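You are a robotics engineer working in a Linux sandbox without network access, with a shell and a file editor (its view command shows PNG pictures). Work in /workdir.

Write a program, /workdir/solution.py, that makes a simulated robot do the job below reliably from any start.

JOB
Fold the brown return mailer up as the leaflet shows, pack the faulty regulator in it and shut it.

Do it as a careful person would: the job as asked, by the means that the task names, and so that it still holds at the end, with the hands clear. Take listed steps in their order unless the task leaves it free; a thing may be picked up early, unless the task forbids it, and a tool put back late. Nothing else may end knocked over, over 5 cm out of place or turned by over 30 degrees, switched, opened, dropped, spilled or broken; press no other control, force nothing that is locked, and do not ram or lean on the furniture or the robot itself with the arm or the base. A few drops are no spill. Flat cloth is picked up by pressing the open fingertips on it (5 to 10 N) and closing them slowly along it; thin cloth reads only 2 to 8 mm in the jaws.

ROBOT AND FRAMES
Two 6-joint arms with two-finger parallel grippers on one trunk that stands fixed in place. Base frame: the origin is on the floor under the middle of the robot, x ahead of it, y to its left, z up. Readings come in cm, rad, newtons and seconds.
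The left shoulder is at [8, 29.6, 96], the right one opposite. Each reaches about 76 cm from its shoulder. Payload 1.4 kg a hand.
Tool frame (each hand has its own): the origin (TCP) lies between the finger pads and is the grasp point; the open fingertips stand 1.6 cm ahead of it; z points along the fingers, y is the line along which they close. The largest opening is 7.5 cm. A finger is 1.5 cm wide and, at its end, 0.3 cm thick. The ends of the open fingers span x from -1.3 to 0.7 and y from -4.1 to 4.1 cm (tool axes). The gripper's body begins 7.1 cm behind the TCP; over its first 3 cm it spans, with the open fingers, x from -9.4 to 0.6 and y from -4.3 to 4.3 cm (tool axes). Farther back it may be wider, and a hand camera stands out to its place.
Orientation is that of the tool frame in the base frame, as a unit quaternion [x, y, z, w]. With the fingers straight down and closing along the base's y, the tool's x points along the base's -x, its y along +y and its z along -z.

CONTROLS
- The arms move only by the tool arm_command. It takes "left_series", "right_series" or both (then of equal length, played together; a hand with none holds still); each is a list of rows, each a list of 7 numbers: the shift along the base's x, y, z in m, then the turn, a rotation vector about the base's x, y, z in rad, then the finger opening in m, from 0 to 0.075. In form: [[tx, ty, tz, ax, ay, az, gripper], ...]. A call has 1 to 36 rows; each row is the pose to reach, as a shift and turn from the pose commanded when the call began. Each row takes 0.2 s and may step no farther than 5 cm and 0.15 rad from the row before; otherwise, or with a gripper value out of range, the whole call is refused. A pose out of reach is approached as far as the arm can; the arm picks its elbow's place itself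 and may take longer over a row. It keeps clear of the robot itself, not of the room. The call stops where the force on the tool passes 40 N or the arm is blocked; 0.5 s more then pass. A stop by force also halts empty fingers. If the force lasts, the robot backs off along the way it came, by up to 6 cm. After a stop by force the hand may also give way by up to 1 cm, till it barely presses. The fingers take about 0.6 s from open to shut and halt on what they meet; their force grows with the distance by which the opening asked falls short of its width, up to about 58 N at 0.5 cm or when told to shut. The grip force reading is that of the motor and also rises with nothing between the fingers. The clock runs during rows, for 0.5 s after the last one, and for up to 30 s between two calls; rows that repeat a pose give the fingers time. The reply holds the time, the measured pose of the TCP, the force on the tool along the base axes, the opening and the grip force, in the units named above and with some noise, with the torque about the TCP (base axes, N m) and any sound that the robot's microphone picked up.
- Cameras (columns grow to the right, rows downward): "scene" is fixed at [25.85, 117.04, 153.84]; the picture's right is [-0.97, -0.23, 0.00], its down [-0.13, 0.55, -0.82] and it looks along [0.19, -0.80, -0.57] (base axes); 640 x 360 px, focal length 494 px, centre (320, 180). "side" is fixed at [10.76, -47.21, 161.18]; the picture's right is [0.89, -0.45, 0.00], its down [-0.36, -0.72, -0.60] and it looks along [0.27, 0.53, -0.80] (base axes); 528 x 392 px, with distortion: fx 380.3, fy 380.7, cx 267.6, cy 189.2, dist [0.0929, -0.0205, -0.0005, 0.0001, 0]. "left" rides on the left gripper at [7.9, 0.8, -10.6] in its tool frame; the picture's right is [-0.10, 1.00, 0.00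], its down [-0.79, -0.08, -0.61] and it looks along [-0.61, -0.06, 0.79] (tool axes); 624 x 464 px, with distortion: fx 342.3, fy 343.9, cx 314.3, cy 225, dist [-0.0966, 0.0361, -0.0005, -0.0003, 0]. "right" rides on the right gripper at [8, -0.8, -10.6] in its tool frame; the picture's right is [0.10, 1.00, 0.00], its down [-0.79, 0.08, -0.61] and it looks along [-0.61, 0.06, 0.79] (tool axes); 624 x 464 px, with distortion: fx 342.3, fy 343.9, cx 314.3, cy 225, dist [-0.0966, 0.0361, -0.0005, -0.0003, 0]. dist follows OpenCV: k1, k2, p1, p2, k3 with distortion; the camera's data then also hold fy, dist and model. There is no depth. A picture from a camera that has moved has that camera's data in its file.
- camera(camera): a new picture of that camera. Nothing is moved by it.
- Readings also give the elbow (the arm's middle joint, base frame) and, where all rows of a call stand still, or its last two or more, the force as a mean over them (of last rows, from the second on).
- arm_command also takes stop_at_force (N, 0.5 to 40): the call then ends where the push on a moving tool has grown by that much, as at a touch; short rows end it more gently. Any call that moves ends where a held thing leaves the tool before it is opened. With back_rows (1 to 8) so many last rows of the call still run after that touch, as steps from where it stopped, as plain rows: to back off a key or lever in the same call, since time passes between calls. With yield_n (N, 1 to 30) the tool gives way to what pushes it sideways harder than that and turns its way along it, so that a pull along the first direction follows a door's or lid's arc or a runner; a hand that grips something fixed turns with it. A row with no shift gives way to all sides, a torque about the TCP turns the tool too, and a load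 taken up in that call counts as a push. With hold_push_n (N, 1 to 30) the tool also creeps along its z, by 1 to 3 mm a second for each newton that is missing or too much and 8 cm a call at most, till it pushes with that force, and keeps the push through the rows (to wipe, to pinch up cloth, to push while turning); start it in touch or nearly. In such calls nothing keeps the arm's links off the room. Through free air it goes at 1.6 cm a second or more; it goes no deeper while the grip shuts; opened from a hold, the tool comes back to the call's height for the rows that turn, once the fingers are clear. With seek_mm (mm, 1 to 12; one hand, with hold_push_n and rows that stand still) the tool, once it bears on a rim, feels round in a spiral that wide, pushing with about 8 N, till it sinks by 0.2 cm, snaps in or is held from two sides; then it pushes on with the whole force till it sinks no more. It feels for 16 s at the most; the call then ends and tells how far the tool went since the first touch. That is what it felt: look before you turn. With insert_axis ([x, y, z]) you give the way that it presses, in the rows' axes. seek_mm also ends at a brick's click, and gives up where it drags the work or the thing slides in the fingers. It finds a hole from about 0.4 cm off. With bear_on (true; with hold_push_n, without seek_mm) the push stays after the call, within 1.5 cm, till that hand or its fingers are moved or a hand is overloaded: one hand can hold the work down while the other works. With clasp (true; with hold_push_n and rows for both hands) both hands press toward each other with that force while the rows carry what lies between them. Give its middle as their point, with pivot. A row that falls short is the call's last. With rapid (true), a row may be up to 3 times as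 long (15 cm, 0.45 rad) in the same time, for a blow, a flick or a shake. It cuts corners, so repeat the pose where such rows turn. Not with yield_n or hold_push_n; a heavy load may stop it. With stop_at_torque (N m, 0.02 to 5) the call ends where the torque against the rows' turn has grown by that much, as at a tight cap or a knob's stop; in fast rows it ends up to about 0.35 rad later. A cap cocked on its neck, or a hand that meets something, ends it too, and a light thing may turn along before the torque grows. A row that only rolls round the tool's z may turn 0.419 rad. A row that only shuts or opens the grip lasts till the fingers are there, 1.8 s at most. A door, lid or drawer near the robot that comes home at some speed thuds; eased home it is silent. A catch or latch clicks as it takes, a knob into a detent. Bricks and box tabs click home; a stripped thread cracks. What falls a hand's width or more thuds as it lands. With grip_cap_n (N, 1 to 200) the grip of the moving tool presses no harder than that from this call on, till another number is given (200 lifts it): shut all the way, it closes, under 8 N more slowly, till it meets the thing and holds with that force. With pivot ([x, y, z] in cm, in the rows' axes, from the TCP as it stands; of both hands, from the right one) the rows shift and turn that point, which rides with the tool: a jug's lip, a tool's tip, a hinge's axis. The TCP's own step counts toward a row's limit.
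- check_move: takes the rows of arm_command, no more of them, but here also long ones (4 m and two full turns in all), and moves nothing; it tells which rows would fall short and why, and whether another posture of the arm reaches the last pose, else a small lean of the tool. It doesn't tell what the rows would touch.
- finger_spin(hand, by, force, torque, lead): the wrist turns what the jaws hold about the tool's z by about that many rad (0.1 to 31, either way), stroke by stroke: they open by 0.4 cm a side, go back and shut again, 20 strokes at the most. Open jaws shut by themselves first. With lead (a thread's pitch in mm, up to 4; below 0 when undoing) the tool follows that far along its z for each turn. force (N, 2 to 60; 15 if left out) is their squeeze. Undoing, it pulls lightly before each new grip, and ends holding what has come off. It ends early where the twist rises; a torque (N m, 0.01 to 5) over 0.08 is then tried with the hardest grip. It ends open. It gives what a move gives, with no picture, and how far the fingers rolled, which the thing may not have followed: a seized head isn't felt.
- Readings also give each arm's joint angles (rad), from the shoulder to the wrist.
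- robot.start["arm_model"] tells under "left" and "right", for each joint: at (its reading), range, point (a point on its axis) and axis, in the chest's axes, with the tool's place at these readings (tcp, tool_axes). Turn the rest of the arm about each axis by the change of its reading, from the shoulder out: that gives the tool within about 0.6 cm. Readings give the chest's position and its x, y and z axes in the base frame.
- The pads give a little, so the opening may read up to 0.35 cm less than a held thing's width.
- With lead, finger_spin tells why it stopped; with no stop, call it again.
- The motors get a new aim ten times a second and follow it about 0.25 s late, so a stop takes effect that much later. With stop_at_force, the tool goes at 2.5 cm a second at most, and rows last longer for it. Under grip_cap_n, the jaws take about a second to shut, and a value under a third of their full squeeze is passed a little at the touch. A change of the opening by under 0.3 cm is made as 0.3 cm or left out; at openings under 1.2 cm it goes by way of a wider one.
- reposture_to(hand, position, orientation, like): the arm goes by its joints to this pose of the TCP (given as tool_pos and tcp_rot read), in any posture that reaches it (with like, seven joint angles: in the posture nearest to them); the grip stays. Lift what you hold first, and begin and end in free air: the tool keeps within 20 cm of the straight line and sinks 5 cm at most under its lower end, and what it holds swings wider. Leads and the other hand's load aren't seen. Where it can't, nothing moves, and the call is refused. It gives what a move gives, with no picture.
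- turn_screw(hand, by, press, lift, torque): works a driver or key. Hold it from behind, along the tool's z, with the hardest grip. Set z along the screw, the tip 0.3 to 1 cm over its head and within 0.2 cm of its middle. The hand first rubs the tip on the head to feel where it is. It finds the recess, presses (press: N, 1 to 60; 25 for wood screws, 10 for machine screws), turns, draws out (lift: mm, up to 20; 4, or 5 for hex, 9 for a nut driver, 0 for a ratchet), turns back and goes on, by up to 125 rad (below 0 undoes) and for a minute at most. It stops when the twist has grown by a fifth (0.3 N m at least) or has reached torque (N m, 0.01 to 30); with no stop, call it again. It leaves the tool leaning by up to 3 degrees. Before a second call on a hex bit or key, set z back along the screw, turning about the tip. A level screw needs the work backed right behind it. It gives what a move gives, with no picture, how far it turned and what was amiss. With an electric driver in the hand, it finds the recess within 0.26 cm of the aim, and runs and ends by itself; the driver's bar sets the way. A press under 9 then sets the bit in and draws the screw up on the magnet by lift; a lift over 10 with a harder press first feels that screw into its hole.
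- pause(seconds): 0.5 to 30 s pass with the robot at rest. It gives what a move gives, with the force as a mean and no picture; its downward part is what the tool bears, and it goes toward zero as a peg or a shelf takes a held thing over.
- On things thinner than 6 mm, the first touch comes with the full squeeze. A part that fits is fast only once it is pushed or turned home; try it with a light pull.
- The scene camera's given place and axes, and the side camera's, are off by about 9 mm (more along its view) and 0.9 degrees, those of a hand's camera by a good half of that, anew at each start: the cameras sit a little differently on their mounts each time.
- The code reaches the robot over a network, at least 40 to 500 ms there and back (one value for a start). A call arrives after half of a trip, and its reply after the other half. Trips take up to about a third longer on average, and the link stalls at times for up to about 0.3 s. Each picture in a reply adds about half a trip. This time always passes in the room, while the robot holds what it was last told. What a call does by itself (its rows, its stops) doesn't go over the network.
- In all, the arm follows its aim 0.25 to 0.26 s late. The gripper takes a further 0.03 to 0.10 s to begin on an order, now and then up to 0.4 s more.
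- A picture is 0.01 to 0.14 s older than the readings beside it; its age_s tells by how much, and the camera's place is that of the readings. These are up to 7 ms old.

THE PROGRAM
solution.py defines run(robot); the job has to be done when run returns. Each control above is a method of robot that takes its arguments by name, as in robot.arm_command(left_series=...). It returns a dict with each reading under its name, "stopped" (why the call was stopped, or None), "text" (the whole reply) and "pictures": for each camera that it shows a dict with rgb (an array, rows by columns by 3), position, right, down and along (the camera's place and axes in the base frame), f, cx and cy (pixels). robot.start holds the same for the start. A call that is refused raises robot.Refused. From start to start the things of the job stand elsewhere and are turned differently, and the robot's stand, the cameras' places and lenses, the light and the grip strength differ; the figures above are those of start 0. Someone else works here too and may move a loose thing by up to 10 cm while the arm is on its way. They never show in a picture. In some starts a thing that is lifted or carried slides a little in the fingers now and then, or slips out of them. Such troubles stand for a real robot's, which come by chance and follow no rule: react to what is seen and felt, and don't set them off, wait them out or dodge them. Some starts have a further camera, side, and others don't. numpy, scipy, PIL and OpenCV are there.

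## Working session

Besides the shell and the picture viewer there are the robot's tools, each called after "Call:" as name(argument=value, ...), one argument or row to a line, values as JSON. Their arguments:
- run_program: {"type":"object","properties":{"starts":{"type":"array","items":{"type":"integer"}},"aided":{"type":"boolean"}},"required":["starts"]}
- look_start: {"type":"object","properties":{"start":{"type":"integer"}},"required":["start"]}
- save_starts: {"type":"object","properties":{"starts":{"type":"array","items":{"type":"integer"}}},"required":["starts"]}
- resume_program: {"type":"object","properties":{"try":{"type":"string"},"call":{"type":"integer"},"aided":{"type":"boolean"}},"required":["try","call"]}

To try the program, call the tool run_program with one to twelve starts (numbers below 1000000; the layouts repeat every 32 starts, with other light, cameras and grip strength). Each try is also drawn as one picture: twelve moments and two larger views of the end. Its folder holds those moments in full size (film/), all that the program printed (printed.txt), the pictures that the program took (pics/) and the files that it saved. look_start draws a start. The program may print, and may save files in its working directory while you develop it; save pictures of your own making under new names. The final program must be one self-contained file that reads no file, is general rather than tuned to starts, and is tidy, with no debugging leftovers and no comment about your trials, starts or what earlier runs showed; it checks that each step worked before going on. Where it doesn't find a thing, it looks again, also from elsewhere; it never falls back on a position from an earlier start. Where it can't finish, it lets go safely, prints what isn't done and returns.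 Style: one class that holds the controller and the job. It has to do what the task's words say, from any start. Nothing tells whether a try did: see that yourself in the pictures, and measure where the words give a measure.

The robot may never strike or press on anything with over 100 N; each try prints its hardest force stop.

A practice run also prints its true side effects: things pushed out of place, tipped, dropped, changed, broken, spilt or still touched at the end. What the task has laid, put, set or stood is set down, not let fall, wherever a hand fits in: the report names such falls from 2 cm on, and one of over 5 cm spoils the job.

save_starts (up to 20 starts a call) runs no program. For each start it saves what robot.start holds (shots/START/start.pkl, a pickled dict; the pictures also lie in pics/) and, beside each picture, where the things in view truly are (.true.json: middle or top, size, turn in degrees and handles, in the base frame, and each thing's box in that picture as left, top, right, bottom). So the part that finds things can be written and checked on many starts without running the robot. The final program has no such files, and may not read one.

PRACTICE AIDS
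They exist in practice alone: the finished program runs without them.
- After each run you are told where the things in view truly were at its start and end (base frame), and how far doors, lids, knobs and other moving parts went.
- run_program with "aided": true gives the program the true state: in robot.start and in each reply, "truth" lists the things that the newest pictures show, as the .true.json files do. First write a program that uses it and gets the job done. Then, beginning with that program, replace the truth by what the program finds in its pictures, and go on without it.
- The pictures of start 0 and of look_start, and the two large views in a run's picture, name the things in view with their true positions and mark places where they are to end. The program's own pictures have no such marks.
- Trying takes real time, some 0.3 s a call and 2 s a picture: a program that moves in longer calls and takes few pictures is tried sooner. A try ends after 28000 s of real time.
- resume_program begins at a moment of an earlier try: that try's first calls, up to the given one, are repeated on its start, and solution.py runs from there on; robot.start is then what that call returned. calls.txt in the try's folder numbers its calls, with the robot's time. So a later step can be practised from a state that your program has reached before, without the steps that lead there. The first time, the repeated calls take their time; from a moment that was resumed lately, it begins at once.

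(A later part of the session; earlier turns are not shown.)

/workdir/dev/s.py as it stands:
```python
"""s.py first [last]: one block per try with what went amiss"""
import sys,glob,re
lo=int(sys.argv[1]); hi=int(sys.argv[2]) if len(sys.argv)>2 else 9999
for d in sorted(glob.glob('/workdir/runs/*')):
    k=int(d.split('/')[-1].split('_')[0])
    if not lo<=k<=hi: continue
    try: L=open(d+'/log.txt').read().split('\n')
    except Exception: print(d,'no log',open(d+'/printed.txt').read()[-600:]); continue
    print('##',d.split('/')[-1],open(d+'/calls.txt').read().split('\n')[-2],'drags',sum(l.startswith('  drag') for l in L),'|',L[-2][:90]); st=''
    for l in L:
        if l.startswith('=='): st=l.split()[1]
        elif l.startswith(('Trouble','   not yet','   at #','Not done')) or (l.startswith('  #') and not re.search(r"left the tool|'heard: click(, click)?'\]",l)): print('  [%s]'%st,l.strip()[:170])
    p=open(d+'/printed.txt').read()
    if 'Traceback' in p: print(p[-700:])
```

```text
truly, parts that move: brown return mailer left front ear turns from 90 (shut) to 0 (open) degrees: -0 at the start, -0 to -0 on the way, -0 at the end; brown return mailer front wall turns from 90 (shut) to 0 (open) degrees: 0 at the start, 0 to 0 on the way, 0 at the end; brown return mailer left outer wall turns from 90 (shut) to 0 (open) degrees: -0 at the start, -0 to -0 on the way, -0 at the end; brown return mailer left wall top turns from 90 (shut) to 0 (open) degrees: 0 at the start, 0 to 0 on the way, 0 at the end; brown return mailer left inner wall turns from 90 (shut) to 0 (open) degrees: 0 at the start, 0 to 0 on the way, 0 at the end; brown return mailer left back ear turns from 90 (shut) to 0 (open) degrees: 0 at the start, 0 to 0 on the way, 0 at the end; brown return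 mailer right front ear turns from 90 (shut) to 0 (open) degrees: -0 at the start, -0 to -0 on the way, -0 at the end; brown return mailer back wall turns from 90 (shut) to 0 (open) degrees: -0 at the start, -0 to -0 on the way, -0 at the end
1 1   start [ 50.   26.5 -58. ] 0.8016435244233808
Traceback (most recent call last):
  File "solution.py", line 1788, in run
    try: c.do_job()
         ~~~~~~~~^^
  File "solution.py", line 889, in do_job
    self.achieve('finding the blank and the regulator', self.survey)
    ~~~~~~~~~~~~^^^^^^^^^^^^^^^^^^^^^^^^^^^^^^^^^^^^^^^^^^^^^^^^^^^^
  File "solution.py", line 1780, in achieve
    Job.achieve(self,task,work,done,**creases)
    ~~~~~~~~~~~^^^^^^^^^^^^^^^^^^^^^^^^^^^^^^^
  File "solution.py", line 928, in achieve
    work()
    ~~~~^^
  File "solution.py", line 996, in survey
    self.find_mailer()
    ~~~~~~~~~~~~~~~~^^
  File "solution.py", line 1011, in find_mailer
    pic = self.look_from_afar(hand, vec(*place, TABLE + 2), 38)
  File "solution.py", line 824, in look_from_afar
    self.travel(hand, (*self.aim_for(hand, p[usable[0]], R[usable[0]], np.zeros(3), np.zeros(3)), 7.5))
    ~~~~~~~~~~~^^^^^^^^^^^^^^^^^^^^^^^^^^^^^^^^^^^^^^^^^^^^^^^^^^^^^^^^^^^^^^^^^^^^^^^^^^^^^^^^^^^^^^^^
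  File "solution.py", line 483, in travel
    self.move(hand, *way, step=4.5, turn=0.14, **options)
    ~~~~~~~~~^^^^^^^^^^^^^^^^^^^^^^^^^^^^^^^^^^^^^^^^^^^^
  File "solution.py", line 460, in move
    self.go({hand: way}, **options)
    ~~~~~~~^^^^^^^^^^^^^^^^^^^^^^^^
  File "solution.py", line 441, in go
    self.call('arm_command', **call, **options)
    ~~~~~~~~~^^^^^^^^^^^^^^^^^^^^^^^^^^^^^^^^^^
  File "solution.py", line 409, in call
    self.note(control, arguments)  # DEV
    ~~~~~~~~~^^^^^^^^^^^^^^^^^^^^
  File "solution.py", line 1750, in note
    self.log.append(dict(kind='pic' if kw else 'move',n=self.n,state=self.state(),stack=st[2:8],r={k:v for k,v in r.items() if k not in('pictures','arm_model')},**kw))
                                                                     ~~~~~~~~~~^^
  File "solution.py", line 1740, in state
    def state(self): return pickle.dumps({k:v for k,v in self.__dict__.items() if k not in('log','robot','reply','arm','truth')})
                            ~~~~~~~~~~~~^^^^^^^^^^^^^^^^^^^^^^^^^^^^^^^^^^^^^^^^^^^^^^^^^^^^^^^^^^^^^^^^^^^^^^^^^^^^^^^^^^^^^^^^^
_pickle.PicklingError: Can't pickle <class '<run_path>.Hitch'>: import of module '<run_path>' failed

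start 77: the program crashed; ended at 4 s after 1 calls; force stops 0; side effects: none; picture: runs/099_start77/film.png
truly, at the start (base frame, cm): brown return mailer middle [38.5, 23.9, 74.1], turned -32.0 degrees; faulty regulator middle [43.9, -10.5, 76.0], turned 131.0 degrees; brown return mailer inside top [38.7, 24.2, 74.3], turned -32.0 degrees; brown return mailer left outer wall middle [28.4, 30.3, 74.1], turned to -0.0 degrees (shut 90.0, open 0.0); brown return mailer left wall top middle [25.8, 31.8, 74.1], turned to 0.0 degrees (shut 90.0, open 0.0); brown return mailer left inner wall middle [23.3, 33.4, 74.1], turned to 0.0 degrees (shut 90.0, open 0.0); brown return mailer left front ear middle [24.5, 23.1, 74.1], turned to -0.0 degrees (shut 90.0, open 0.0); brown return mailer left back ear middle [33.2, 36.9, 74.1], turned to 0.0 degrees (shut 90.0, open 0.0); brown return mailer front wall middle [34.1, 16.9, 74.1], turned to 0.0 degrees (shut 90.0, open 0.0); brown return mailer back wall middle [42.9, 30.9, 74.1], turned to -0.0 degrees (shut 90.0, open 0.0); brown return mailer left lid wing middle [38.8, 43.3, 74.1], turned to 0.0 degrees (shut 90.0, open 0.0); brown return mailer lid middle [47.3, 37.8, 74.1], turned to -0.0 degrees (shut 90.0, open 0.0); brown return mailer right outer wall middle [48.7, 17.5, 74.1], turned to -0.0 degrees (shut 90.0, open 0.0); brown return mailer right front ear middle [43.9, 10.9, 74.1], turned to -0.0 degrees (shut 90.0, open 0.0); brown return mailer right back ear middle [52.6, 24.7, 74.1], turned to 0.0 degrees (shut 90.0, open 0.0); regulator tray middle [44.1, -10.8, 74.7], turned 131.0 degrees
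truly, at the end (base frame, cm): brown return mailer middle [38.5, 23.9, 74.1], turned -32.0 degrees; faulty regulator middle [43.9, -10.5, 76.0], turned 131.0 degrees; brown return mailer inside top [38.7, 24.2, 74.3], turned -32.0 degrees; brown return mailer left outer wall middle [28.4, 30.3, 74.1], turned to -0.0 degrees (shut 90.0, open 0.0); brown return mailer left wall top middle [25.8, 31.8, 74.1], turned to 0.0 degrees (shut 90.0, open 0.0); brown return mailer left front ear middle [24.5, 23.1, 74.1], turned to -0.0 degrees (shut 90.0, open 0.0); brown return mailer left inner wall middle [23.3, 33.4, 74.1], turned to 0.0 degrees (shut 90.0, open 0.0); brown return mailer left back ear middle [33.2, 36.9, 74.1], turned to 0.0 degrees (shut 90.0, open 0.0); brown return mailer front wall middle [34.1, 16.9, 74.1], turned to 0.0 degrees (shut 90.0, open 0.0); brown return mailer back wall middle [42.9, 30.9, 74.1], turned to -0.0 degrees (shut 90.0, open 0.0); brown return mailer left lid wing middle [38.8, 43.3, 74.1], turned to 0.0 degrees (shut 90.0, open 0.0); brown return mailer lid middle [47.3, 37.8, 74.1], turned to -0.0 degrees (shut 90.0, open 0.0); brown return mailer right outer wall middle [48.7, 17.5, 74.1], turned to -0.0 degrees (shut 90.0, open 0.0); brown return mailer right front ear middle [43.9, 10.9, 74.1], turned to -0.0 degrees (shut 90.0, open 0.0); brown return mailer right back ear middle [52.6, 24.7, 74.1], turned to 0.0 degrees (shut 90.0, open 0.0); brown return mailer right wall top middle [51.2, 15.9, 74.1], turned to 0.0 degrees (shut 90.0, open 0.0)
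truly, parts that move: brown return mailer left outer wall turns from 90 (shut) to 0 (open) degrees: -0 at the start, -0 to -0 on the way, -0 at the end; brown return mailer left wall top turns from 90 (shut) to 0 (open) degrees: 0 at the start, 0 to 0 on the way, 0 at the end; brown return mailer left inner wall turns from 90 (shut) to 0 (open) degrees: 0 at the start, 0 to 0 on the way, 0 at the end; brown return mailer left front ear turns from 90 (shut) to 0 (open) degrees: -0 at the start, -0 to -0 on the way, -0 at the end; brown return mailer left back ear turns from 90 (shut) to 0 (open) degrees: 0 at the start, 0 to 0 on the way, 0 at the end; brown return mailer front wall turns from 90 (shut) to 0 (open) degrees: 0 at the start, 0 to 0 on the way, 0 at the end; brown return mailer back wall turns from 90 (shut) to 0 (open) degrees: -0 at the start, -0 to -0 on the way, -0 at the end; brown return mailer left lid wing turns from 90 (shut) to 0 (open) degrees: 0 at the start, 0 to 0 on the way, 0 at the end
1 1   start [ 37.   23.5 -32. ] 0.7224660604217342
Traceback (most recent call last):
  File "solution.py", line 1788, in run
    try: c.do_job()
         ~~~~~~~~^^
  File "solution.py", line 889, in do_job
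    self.achieve('finding the blank and the regulator', self.survey)
    ~~~~~~~~~~~~^^^^^^^^^^^^^^^^^^^^^^^^^^^^^^^^^^^^^^^^^^^^^^^^^^^^
  File "solution.py", line 1780, in achieve
    Job.achieve(self,task,work,done,**creases)
    ~~~~~~~~~~~^^^^^^^^^^^^^^^^^^^^^^^^^^^^^^^
  File "solution.py", line 928, in achieve
    work()
    ~~~~^^
  File "solution.py", line 996, in survey
    self.find_mailer()
    ~~~~~~~~~~~~~~~~^^
  File "solution.py", line 1011, in find_mailer
    pic = self.look_from_afar(hand, vec(*place, TABLE + 2), 38)
  File "solution.py", line 824, in look_from_afar
    self.travel(hand, (*self.aim_for(hand, p[usable[0]], R[usable[0]], np.zeros(3), np.zeros(3)), 7.5))
    ~~~~~~~~~~~^^^^^^^^^^^^^^^^^^^^^^^^^^^^^^^^^^^^^^^^^^^^^^^^^^^^^^^^^^^^^^^^^^^^^^^^^^^^^^^^^^^^^^^^
  File "solution.py", line 483, in travel
    self.move(hand, *way, step=4.5, turn=0.14, **options)
    ~~~~~~~~~^^^^^^^^^^^^^^^^^^^^^^^^^^^^^^^^^^^^^^^^^^^^
  File "solution.py", line 460, in move
    self.go({hand: way}, **options)
    ~~~~~~~^^^^^^^^^^^^^^^^^^^^^^^^
  File "solution.py", line 441, in go
    self.call('arm_command', **call, **options)
    ~~~~~~~~~^^^^^^^^^^^^^^^^^^^^^^^^^^^^^^^^^^
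  File "solution.py", line 409, in call
    self.note(control, arguments)  # DEV
    ~~~~~~~~~^^^^^^^^^^^^^^^^^^^^
  File "solution.py", line 1750, in note
    self.log.append(dict(kind='pic' if kw else 'move',n=self.n,state=self.state(),stack=st[2:8],r={k:v for k,v in r.items() if k not in('pictures','arm_model')},**kw))
                                                                     ~~~~~~~~~~^^
  File "solution.py", line 1740, in state
    def state(self): return pickle.dumps({k:v for k,v in self.__dict__.items() if k not in('log','robot','reply','arm','truth')})
                            ~~~~~~~~~~~~^^^^^^^^^^^^^^^^^^^^^^^^^^^^^^^^^^^^^^^^^^^^^^^^^^^^^^^^^^^^^^^^^^^^^^^^^^^^^^^^^^^^^^^^^
_pickle.PicklingError: Can't pickle <class '<run_path>.Hitch'>: import of module '<run_path>' failed
```

```bash
cd /workdir; python3 dev/s.py 099 | cut -c1-170
```

```text
## 099_start66 1 2.9 s arm_command drags 0 |   start [ 39.5  18.5 -66. ] 0.9386690597389346
^^^^^
  File "solution.py", line 1750, in note
    self.log.append(dict(kind='pic' if kw else 'move',n=self.n,state=self.state(),stack=st[2:8],r={k:v for k,v in r.items() if k not in('pictures','arm_model')},**kw))
                                                                     ~~~~~~~~~~^^
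  File "solution.py", line 1740, in state
    def state(self): return pickle.dumps({k:v for k,v in self.__dict__.items() if k not in('log','robot','reply','arm','truth')})
                            ~~~~~~~~~~~~^^^^^^^^^^^^^^^^^^^^^^^^^^^^^^^^^^^^^^^^^^^^^^^^^^^^^^^^^^^^^^^^^^^^^^^^^^^^^^^^^^^^^^^^^
_pickle.PicklingError: Can't pickle <class '<run_path>.Hitch'>: import of module '<run_path>' failed

## 099_start67 1 3.2 s arm_command drags 0 |   start [  47.     12.5  -100.01] 0.795247590965722
^^^^^
  File "solution.py", line 1750, in note
    self.log.append(dict(kind='pic' if kw else 'move',n=self.n,state=self.state(),stack=st[2:8],r={k:v for k,v in r.items() if k not in('pictures','arm_model')},**kw))
                                                                     ~~~~~~~~~~^^
  File "solution.py", line 1740, in state
    def state(self): return pickle.dumps({k:v for k,v in self.__dict__.items() if k not in('log','robot','reply','arm','truth')})
                            ~~~~~~~~~~~~^^^^^^^^^^^^^^^^^^^^^^^^^^^^^^^^^^^^^^^^^^^^^^^^^^^^^^^^^^^^^^^^^^^^^^^^^^^^^^^^^^^^^^^^^
_pickle.PicklingError: Can't pickle <class '<run_path>.Hitch'>: import of module '<run_path>' failed

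## 099_start68 1 3.7 s arm_command drags 0 |   start [41.   4.5 28. ] 0.7331782518146194
^^^^^
  File "solution.py", line 1750, in note
    self.log.append(dict(kind='pic' if kw else 'move',n=self.n,state=self.state(),stack=st[2:8],r={k:v for k,v in r.items() if k not in('pictures','arm_model')},**kw))
                                                                     ~~~~~~~~~~^^
  File "solution.py", line 1740, in state
    def state(self): return pickle.dumps({k:v for k,v in self.__dict__.items() if k not in('log','robot','reply','arm','truth')})
                            ~~~~~~~~~~~~^^^^^^^^^^^^^^^^^^^^^^^^^^^^^^^^^^^^^^^^^^^^^^^^^^^^^^^^^^^^^^^^^^^^^^^^^^^^^^^^^^^^^^^^^
_pickle.PicklingError: Can't pickle <class '<run_path>.Hitch'>: import of module '<run_path>' failed

## 099_start69 1 3.1 s arm_command drags 0 |   start [50.5 14.5 62. ] 0.7773165008592828
^^^^^
  File "solution.py", line 1750, in note
    self.log.append(dict(kind='pic' if kw else 'move',n=self.n,state=self.state(),stack=st[2:8],r={k:v for k,v in r.items() if k not in('pictures','arm_model')},**kw))
                                                                     ~~~~~~~~~~^^
  File "solution.py", line 1740, in state
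    def state(self): return pickle.dumps({k:v for k,v in self.__dict__.items() if k not in('log','robot','reply','arm','truth')})
                            ~~~~~~~~~~~~^^^^^^^^^^^^^^^^^^^^^^^^^^^^^^^^^^^^^^^^^^^^^^^^^^^^^^^^^^^^^^^^^^^^^^^^^^^^^^^^^^^^^^^^^
_pickle.PicklingError: Can't pickle <class '<run_path>.Hitch'>: import of module '<run_path>' failed

## 099_start70 1 3.3 s arm_command drags 0 |   start [ 41.5  11.  -52. ] 0.8729956890238779
^^^^^
  File "solution.py", line 1750, in note
    self.log.append(dict(kind='pic' if kw else 'move',n=self.n,state=self.state(),stack=st[2:8],r={k:v for k,v in r.items() if k not in('pictures','arm_model')},**kw))
                                                                     ~~~~~~~~~~^^
  File "solution.py", line 1740, in state
    def state(self): return pickle.dumps({k:v for k,v in self.__dict__.items() if k not in('log','robot','reply','arm','truth')})
                            ~~~~~~~~~~~~^^^^^^^^^^^^^^^^^^^^^^^^^^^^^^^^^^^^^^^^^^^^^^^^^^^^^^^^^^^^^^^^^^^^^^^^^^^^^^^^^^^^^^^^^
_pickle.PicklingError: Can't pickle <class '<run_path>.Hitch'>: import of module '<run_path>' failed

## 099_start71 1 2.7 s arm_command drags 0 |   start [ 47.  21. -18.] 0.7538761594028116
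^^^^^
  File "solution.py", line 1750, in note
    self.log.append(dict(kind='pic' if kw else 'move',n=self.n,state=self.state(),stack=st[2:8],r={k:v for k,v in r.items() if k not in('pictures','arm_model')},**kw))
                                                                     ~~~~~~~~~~^^
  File "solution.py", line 1740, in state
    def state(self): return pickle.dumps({k:v for k,v in self.__dict__.items() if k not in('log','robot','reply','arm','truth')})
                            ~~~~~~~~~~~~^^^^^^^^^^^^^^^^^^^^^^^^^^^^^^^^^^^^^^^^^^^^^^^^^^^^^^^^^^^^^^^^^^^^^^^^^^^^^^^^^^^^^^^^^
_pickle.PicklingError: Can't pickle <class '<run_path>.Hitch'>: import of module '<run_path>' failed

## 099_start72 1 4.0 s arm_command drags 0 |   start [54.5 17.  26. ] 0.6330635849099223
^^^^^
  File "solution.py", line 1750, in note
    self.log.append(dict(kind='pic' if kw else 'move',n=self.n,state=self.state(),stack=st[2:8],r={k:v for k,v in r.items() if k not in('pictures','arm_model')},**kw))
                                                                     ~~~~~~~~~~^^
  File "solution.py", line 1740, in state
    def state(self): return pickle.dumps({k:v for k,v in self.__dict__.items() if k not in('log','robot','reply','arm','truth')})
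                            ~~~~~~~~~~~~^^^^^^^^^^^^^^^^^^^^^^^^^^^^^^^^^^^^^^^^^^^^^^^^^^^^^^^^^^^^^^^^^^^^^^^^^^^^^^^^^^^^^^^^^
_pickle.PicklingError: Can't pickle <class '<run_path>.Hitch'>: import of module '<run_path>' failed

## 099_start73 1 5.2 s arm_command drags 0 |   start [ 50.   4. -52.] 0.7572157011480531
^^^^^
  File "solution.py", line 1750, in note
    self.log.append(dict(kind='pic' if kw else 'move',n=self.n,state=self.state(),stack=st[2:8],r={k:v for k,v in r.items() if k not in('pictures','arm_model')},**kw))
                                                                     ~~~~~~~~~~^^
  File "solution.py", line 1740, in state
    def state(self): return pickle.dumps({k:v for k,v in self.__dict__.items() if k not in('log','robot','reply','arm','truth')})
                            ~~~~~~~~~~~~^^^^^^^^^^^^^^^^^^^^^^^^^^^^^^^^^^^^^^^^^^^^^^^^^^^^^^^^^^^^^^^^^^^^^^^^^^^^^^^^^^^^^^^^^
_pickle.PicklingError: Can't pickle <class '<run_path>.Hitch'>: import of module '<run_path>' failed

## 099_start74 1 2.9 s arm_command drags 0 |   start [  33.5    23.5  -106.01] 0.7443866944897954
^^^^^
  File "solution.py", line 1750, in note
    self.log.append(dict(kind='pic' if kw else 'move',n=self.n,state=self.state(),stack=st[2:8],r={k:v for k,v in r.items() if k not in('pictures','arm_model')},**kw))
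                                                                     ~~~~~~~~~~^^
  File "solution.py", line 1740, in state
    def state(self): return pickle.dumps({k:v for k,v in self.__dict__.items() if k not in('log','robot','reply','arm','truth')})
                            ~~~~~~~~~~~~^^^^^^^^^^^^^^^^^^^^^^^^^^^^^^^^^^^^^^^^^^^^^^^^^^^^^^^^^^^^^^^^^^^^^^^^^^^^^^^^^^^^^^^^^
_pickle.PicklingError: Can't pickle <class '<run_path>.Hitch'>: import of module '<run_path>' failed

## 099_start75 1 3.6 s arm_command drags 0 |   start [  47.     22.   -142.01] 0.8294516219713978
^^^^^
  File "solution.py", line 1750, in note
    self.log.append(dict(kind='pic' if kw else 'move',n=self.n,state=self.state(),stack=st[2:8],r={k:v for k,v in r.items() if k not in('pictures','arm_model')},**kw))
                                                                     ~~~~~~~~~~^^
  File "solution.py", line 1740, in state
    def state(self): return pickle.dumps({k:v for k,v in self.__dict__.items() if k not in('log','robot','reply','arm','truth')})
                            ~~~~~~~~~~~~^^^^^^^^^^^^^^^^^^^^^^^^^^^^^^^^^^^^^^^^^^^^^^^^^^^^^^^^^^^^^^^^^^^^^^^^^^^^^^^^^^^^^^^^^
_pickle.PicklingError: Can't pickle <class '<run_path>.Hitch'>: import of module '<run_path>' failed

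## 099_start76 1 3.2 s arm_command drags 0 |   start [ 50.   26.5 -58. ] 0.8016435244233808
^^^^^
  File "solution.py", line 1750, in note
    self.log.append(dict(kind='pic' if kw else 'move',n=self.n,state=self.state(),stack=st[2:8],r={k:v for k,v in r.items() if k not in('pictures','arm_model')},**kw))
                                                                     ~~~~~~~~~~^^
  File "solution.py", line 1740, in state
    def state(self): return pickle.dumps({k:v for k,v in self.__dict__.items() if k not in('log','robot','reply','arm','truth')})
                            ~~~~~~~~~~~~^^^^^^^^^^^^^^^^^^^^^^^^^^^^^^^^^^^^^^^^^^^^^^^^^^^^^^^^^^^^^^^^^^^^^^^^^^^^^^^^^^^^^^^^^
_pickle.PicklingError: Can't pickle <class '<run_path>.Hitch'>: import of module '<run_path>' failed

## 099_start77 1 3.4 s arm_command drags 0 |   start [ 37.   23.5 -32. ] 0.7224660604217342
^^^^^
  File "solution.py", line 1750, in note
    self.log.append(dict(kind='pic' if kw else 'move',n=self.n,state=self.state(),stack=st[2:8],r={k:v for k,v in r.items() if k not in('pictures','arm_model')},**kw))
                                                                     ~~~~~~~~~~^^
  File "solution.py", line 1740, in state
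    def state(self): return pickle.dumps({k:v for k,v in self.__dict__.items() if k not in('log','robot','reply','arm','truth')})
                            ~~~~~~~~~~~~^^^^^^^^^^^^^^^^^^^^^^^^^^^^^^^^^^^^^^^^^^^^^^^^^^^^^^^^^^^^^^^^^^^^^^^^^^^^^^^^^^^^^^^^^
_pickle.PicklingError: Can't pickle <class '<run_path>.Hitch'>: import of module '<run_path>' failed
```

```bash
cd /workdir && cat src/dev.py && cat dev/b.py && cat dev/quiet.py && cat dev/s.py
```

```text
import pickle,builtins
LOG=[]
def print(*a):
    LOG.append(' '.join(map(str,a)))
    if __name__=='__main__' and 'Fake' in globals(): builtins.print(*a)
np.set_printoptions(precision=2, suppress=True, linewidth=170)
TRUE={'front wall':'front','back wall':'back','lid':'lid','tuck flap':'tuck'}
for _w,_s in (('left','L'),('right','R')):
    TRUE.update({_w+' outer wall':'outer'+_s,_w+' wall top':'top'+_s,_w+' inner wall':'inner'+_s,_w+' lid wing':'wing'+_s,_w+' front ear':'frontear'+_s,_w+' back ear':'backear'+_s})
def true_state(truth):
    ang={TRUE[t['name'][20:]]:t['now'] for t in truth or [] if 'now' in t and t['name'][20:] in TRUE}
    m=[t for t in truth or [] if t['name']=='brown return mailer']; pose=None
    if m:
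        pose=np.r_[m[0]['centre'],m[0]['yaw'],m[0]['tilt']]
        if m[0]['tilt']==0:
            ys=[]
            for t in truth:
                k=TRUE.get(t['name'][20:])
                if k in('outerL','outerR','front','back') or (k in('topL','topR','innerL','innerR','lid','tuck')):
                    a=AXIS[PANEL[k]]; ys.append(wrap(deg(np.arctan2(t['axis'][1],t['axis'][0])-np.arctan2(a[1],a[0]))-pose[3]))
            if ys: pose[3]+=np.clip(np.median(ys),-.5,.5)
    return pose,ang
class Dev:
    n=0; stage=0; last={}; truth=None; seen=(0,0,0,0); found=None; surprise=0; PEEK=True
    def start_dev(self):
        self.log=[]
        if 'RESUME' in globals():
            self.__dict__.update(pickle.loads(RESUME)); self.stage_count=0; self.truth=[]; self.stage=globals().get('STAGE',self.stage)
    def state(self): return pickle.dumps({k:v for k,v in self.__dict__.items() if k not in('log','robot','reply','arm','truth')})
    def note(self,control,args):
        self.n+=1; r=self.reply; kw={}
        if control=='camera':
            self.truth=r.get('truth'); kw=dict(cam=args['camera'],tag='',pic=r['pictures'][args['camera']],truth=self.truth)
        else:
            extra=[l for l in r['text'].split('\n') if not l.startswith(('left_','right_','clock','chest')) and 'joints allow' not in l and 'stops so far' not in l]
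            if extra: print('  #%d'%self.n,[l[:110] for l in extra])
        import sys; f=sys._getframe(); st=[]
        while f: st.append(f.f_code.co_name); f=f.f_back
        self.log.append(dict(kind='pic' if kw else 'move',n=self.n,state=self.state(),stack=st[2:8],r={k:v for k,v in r.items() if k not in('pictures','arm_model')},**kw))
    def restate(self):
        if self.log: self.log[-1]['state']=self.state()
    def save(self):
        pickle.dump(self.log,open('log.pkl','wb')); open('log.txt','w').write('\n'.join(LOG)+'\n'); builtins.print(self.stage,self.n,LOG[-1][:150])
    def changes(self,ang):
        ch={k:ang[k] for k in PANEL if k in ang and abs(ang[k]-self.last.get(k,0))>2.5}; self.last=dict(self.last,**ch)
        return ' '.join('%s %.0f'%kv for kv in ch.items())
    def peek(self,cam):
        if not self.PEEK or self.truth is None: return
        self.call('camera',camera=cam); pose,ang=true_state(self.truth); self.log[-1]['tag']='peek'
        print('#%d peek'%self.n,cam[0],'' if pose is None or not pose[4] else 'tilt %d'%pose[4],self.changes(ang),'F',rotv([0,0,-self.x[5]])@self.force(cam),'w',self.reply[cam+'_width']); self.restate()
    def trouble(self):
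        import traceback,sys
        print('   at #%d'%self.n,'>'.join(f.name for f in traceback.extract_tb(sys.exc_info()[2])[1:]))
    def compare(self,cam,guesses):
        pose,ang=true_state(self.truth); s=''
        if pose is not None:
            s='err(%.1f %.1f %.1f)%s '%(self.x[0]-pose[0],self.x[1]-pose[1],wrap(deg(self.x[5])-pose[3]),' t%d'%pose[4] if pose[4] else '')
        s+=self.changes(ang)+' | '+' '.join('%s%s=%.0f'%(k,'' if abs(self.angle(k)-ang.get(k,self.angle(k)))<6 else '!(%.0f)'%ang[k],self.angle(k)) for k in list(PANEL)[1:] if k in guesses or abs(self.angle(k)-ang.get(k,self.angle(k)))>6)
        print('#%d'%self.n,cam[0],'(%.1f %.1f %.0f)'%(*self.x[:2],deg(self.x[5])),s,'%d/%d %d%%%d s%.0f'%(*(self.seen+(0,0))[:4],self.surprise),'' if self.found is None else 'f%.2f'%self.found[1]); self.found=None; self.restate()
    def compare_regulator(self):
        t=[t for t in self.truth or [] if 'faulty' in t['name'] and 'centre' in t]
        print('#%d reg'%self.n,self.regulator*(1,1,57.3),np.array(self.label),t and (t[0]['centre'],t[0]['yaw'],t[0]['tilt'])); self.restate()
    def inB(self,p): return rotv([0,0,-self.x[5]])@(p-np.r_[self.x[:2],TABLE])
    def achieve(self,task,work,done=None,**creases):
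        self.stage_count=getattr(self,'stage_count',0)+1
        if self.stage_count<self.stage: return
        if self.stage_count>globals().get('LAST',99): raise SystemExit
        self.stage=self.stage_count
        Job.achieve(self,task,work,done,**creases)
class X(Dev,Job,Arm,See):
    def __init__(self,robot):
        self.start_arms(robot); self.start_estimate(); self.start_dev()
"""b.py exp.py [RUN CALL]: build solution.py from src + experiment, optionally with the state of an earlier try"""
import sys,pickle,glob
d=pickle.load(open('/workdir/shots/0/start.pkl','rb'))
src='MODEL=%r\n'%d['arm_model']
if len(sys.argv)>2:
    r=sorted(glob.glob('/workdir/runs/%s*'%sys.argv[2]))[-1]
    e=[e for e in pickle.load(open(r+'/log.pkl','rb')) if e['n']==int(sys.argv[3])][0]
    src+='RESUME=%r\n'%e['state']; print(r,e['kind'],e['r']['clock'])
if len(sys.argv)>4: src+='STAGE=%s\n'%sys.argv[4]
if len(sys.argv)>5: src+='LAST=%s\n'%sys.argv[5]
src+=''.join(open('/workdir/src/'+f).read()+'\n' for f in ['geo.py','arm.py','see.py','job.py','dev.py'])+open('/workdir/dev/'+sys.argv[1]).read()
compile(src,'s','exec'); open('/workdir/solution.py','w').write(src)
Dev.PEEK=False
def run(robot):
    c=X(robot)
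    try: c.do_job()
    except SystemExit: pass
    finally: c.save()
"""s.py first [last]: one block per try with what went amiss"""
import sys,glob,re
lo=int(sys.argv[1]); hi=int(sys.argv[2]) if len(sys.argv)>2 else 9999
for d in sorted(glob.glob('/workdir/runs/*')):
    k=int(d.split('/')[-1].split('_')[0])
    if not lo<=k<=hi: continue
    try: L=open(d+'/log.txt').read().split('\n')
    except Exception: print(d,'no log',open(d+'/printed.txt').read()[-600:]); continue
    print('##',d.split('/')[-1],open(d+'/calls.txt').read().split('\n')[-2],'drags',sum(l.startswith('  drag') for l in L),'|',L[-2][:90]); st=''
    for l in L:
        if l.startswith('=='): st=l.split()[1]
        elif l.startswith(('Trouble','   not yet','   at #','Not done')) or (l.startswith('  #') and not re.search(r"left the tool|'heard: click(, click)?'\]",l)): print('  [%s]'%st,l.strip()[:170])
    p=open(d+'/printed.txt').read()
    if 'Traceback' in p: print(p[-700:])
```

```bash
cd /workdir && sed -i "s/if k not in('log','robot','reply','arm','truth')/if k not in('log','robot','reply','arm','truth','troubles')/" src/dev.py && grep -n "troubles" src/*.py && cp -r src dev/src_c13 && python3 dev/b.py quiet.py
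```

```text
src/arm.py:27:        self.troubles = Hitch, robot.Refused, ValueError, np.linalg.LinAlgError, cv2.error
src/dev.py:29:    def state(self): return pickle.dumps({k:v for k,v in self.__dict__.items() if k not in('log','robot','reply','arm','truth','troubles')})
src/job.py:80:            except self.troubles as hitch:
src/job.py:97:                except self.troubles as hitch:
```

Call:
run_program(
  starts=[78],
  aided=true,
)

```text
start 78: the program ran to its end; ended at 1224 s after 420 calls; force stops 0; side effects: none; picture: runs/100_start78/film.png
truly, at the start (base frame, cm): brown return mailer middle [37.8, 19.0, 74.1], turned -108.0 degrees; faulty regulator middle [43.5, -23.0, 76.0], turned 97.0 degrees; brown return mailer inside top [38.1, 18.8, 74.3], turned -108.0 degrees; brown return mailer right inner wall middle [32.3, 1.9, 74.1], turned to 0.0 degrees (shut 90.0, open 0.0); brown return mailer right wall top middle [33.2, 4.7, 74.1], turned to 0.0 degrees (shut 90.0, open 0.0); brown return mailer front wall middle [29.9, 21.5, 74.1], turned to 0.0 degrees (shut 90.0, open 0.0); brown return mailer left front ear middle [33.5, 32.4, 74.1], turned to -0.0 degrees (shut 90.0, open 0.0); brown return mailer right outer wall middle [34.1, 7.5, 74.1], turned to -0.0 degrees (shut 90.0, open 0.0); brown return mailer left outer wall middle [41.4, 30.4, 74.1], turned to -0.0 degrees (shut 90.0, open 0.0); brown return mailer right front ear middle [26.5, 10.5, 74.1], turned to -0.0 degrees (shut 90.0, open 0.0); brown return mailer left wall top middle [42.3, 33.2, 74.1], turned to 0.0 degrees (shut 90.0, open 0.0); brown return mailer left inner wall middle [43.2, 36.0, 74.1], turned to 0.0 degrees (shut 90.0, open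 0.0); brown return mailer right back ear middle [42.1, 5.6, 74.1], turned to 0.0 degrees (shut 90.0, open 0.0); brown return mailer left back ear middle [49.0, 27.4, 74.1], turned to 0.0 degrees (shut 90.0, open 0.0); brown return mailer back wall middle [45.7, 16.4, 74.1], turned to -0.0 degrees (shut 90.0, open 0.0); regulator tray middle [43.5, -23.4, 74.7], turned 97.0 degrees
truly, at the end (base frame, cm): brown return mailer middle [39.5, 11.7, 74.1], turned -87.0 degrees; faulty regulator middle [39.9, 11.6, 75.9], turned 92.0 degrees; brown return mailer inside top [39.9, 11.7, 74.3], turned -87.0 degrees; regulator tray middle [43.5, -23.4, 74.7], turned 97.0 degrees; brown return mailer left wall top middle [39.1, 20.7, 79.4], turned to 92.1 degrees (shut 90.0, open 0.0); brown return mailer left front ear middle [35.9, 20.5, 76.7], turned to 89.5 degrees (shut 90.0, open 0.0); brown return mailer left outer wall middle [39.1, 21.0, 76.8], turned to 89.5 degrees (shut 90.0, open 0.0); brown return mailer left inner wall middle [39.1, 20.3, 76.8], turned to 87.1 degrees (shut 90.0, open 0.0); brown return mailer left lid wing middle [39.1, 19.7, 77.3], turned to 93.6 degrees (shut 90.0, open 0.0); brown return mailer left back ear middle [42.2, 20.8, 76.6], turned to 89.5 degrees (shut 90.0, open 0.0); brown return mailer lid middle [39.6, 11.7, 79.2], turned to 91.0 degrees (shut 90.0, open 0.0); brown return mailer front wall middle [33.8, 11.4, 76.8], turned to 89.1 degrees (shut 90.0, open 0.0); brown return mailer tuck flap middle [34.1, 11.4, 76.7], turned to 88.5 degrees (shut 90.0, open 0.0); brown return mailer back wall middle [45.1, 12.0, 76.8], turned to 91.4 degrees (shut 90.0, open 0.0)
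truly, parts that move: brown return mailer right inner wall turns from 90 (shut) to 0 (open) degrees: 0 at the start, 0 to 110.7 on the way, 87.1 at the end; brown return mailer right wall top turns from 90 (shut) to 0 (open) degrees: 0 at the start, -0.1 to 99.4 on the way, 92.1 at the end; brown return mailer front wall turns from 90 (shut) to 0 (open) degrees: 0 at the start, 0 to 91.4 on the way, 89.1 at the end; brown return mailer left front ear turns from 90 (shut) to 0 (open) degrees: -0 at the start, -0.1 to 160.3 on the way, 89.5 at the end; brown return mailer right outer wall turns from 90 (shut) to 0 (open) degrees: -0 at the start, -0.1 to 90.5 on the way, 89.5 at the end; brown return mailer left outer wall turns from 90 (shut) to 0 (open) degrees: -0 at the start, -0 to 90.5 on the way, 89.5 at the end; brown return mailer right front ear turns from 90 (shut) to 0 (open) degrees: -0 at the start, -0 to 154.3 on the way, 89.5 at the end; brown return mailer left wall top turns from 90 (shut) to 0 (open) degrees: 0 at the start, 0 to 98.3 on the way, 92.1 at the end
20 420 The regulator is packed and the mailer is shut.
```

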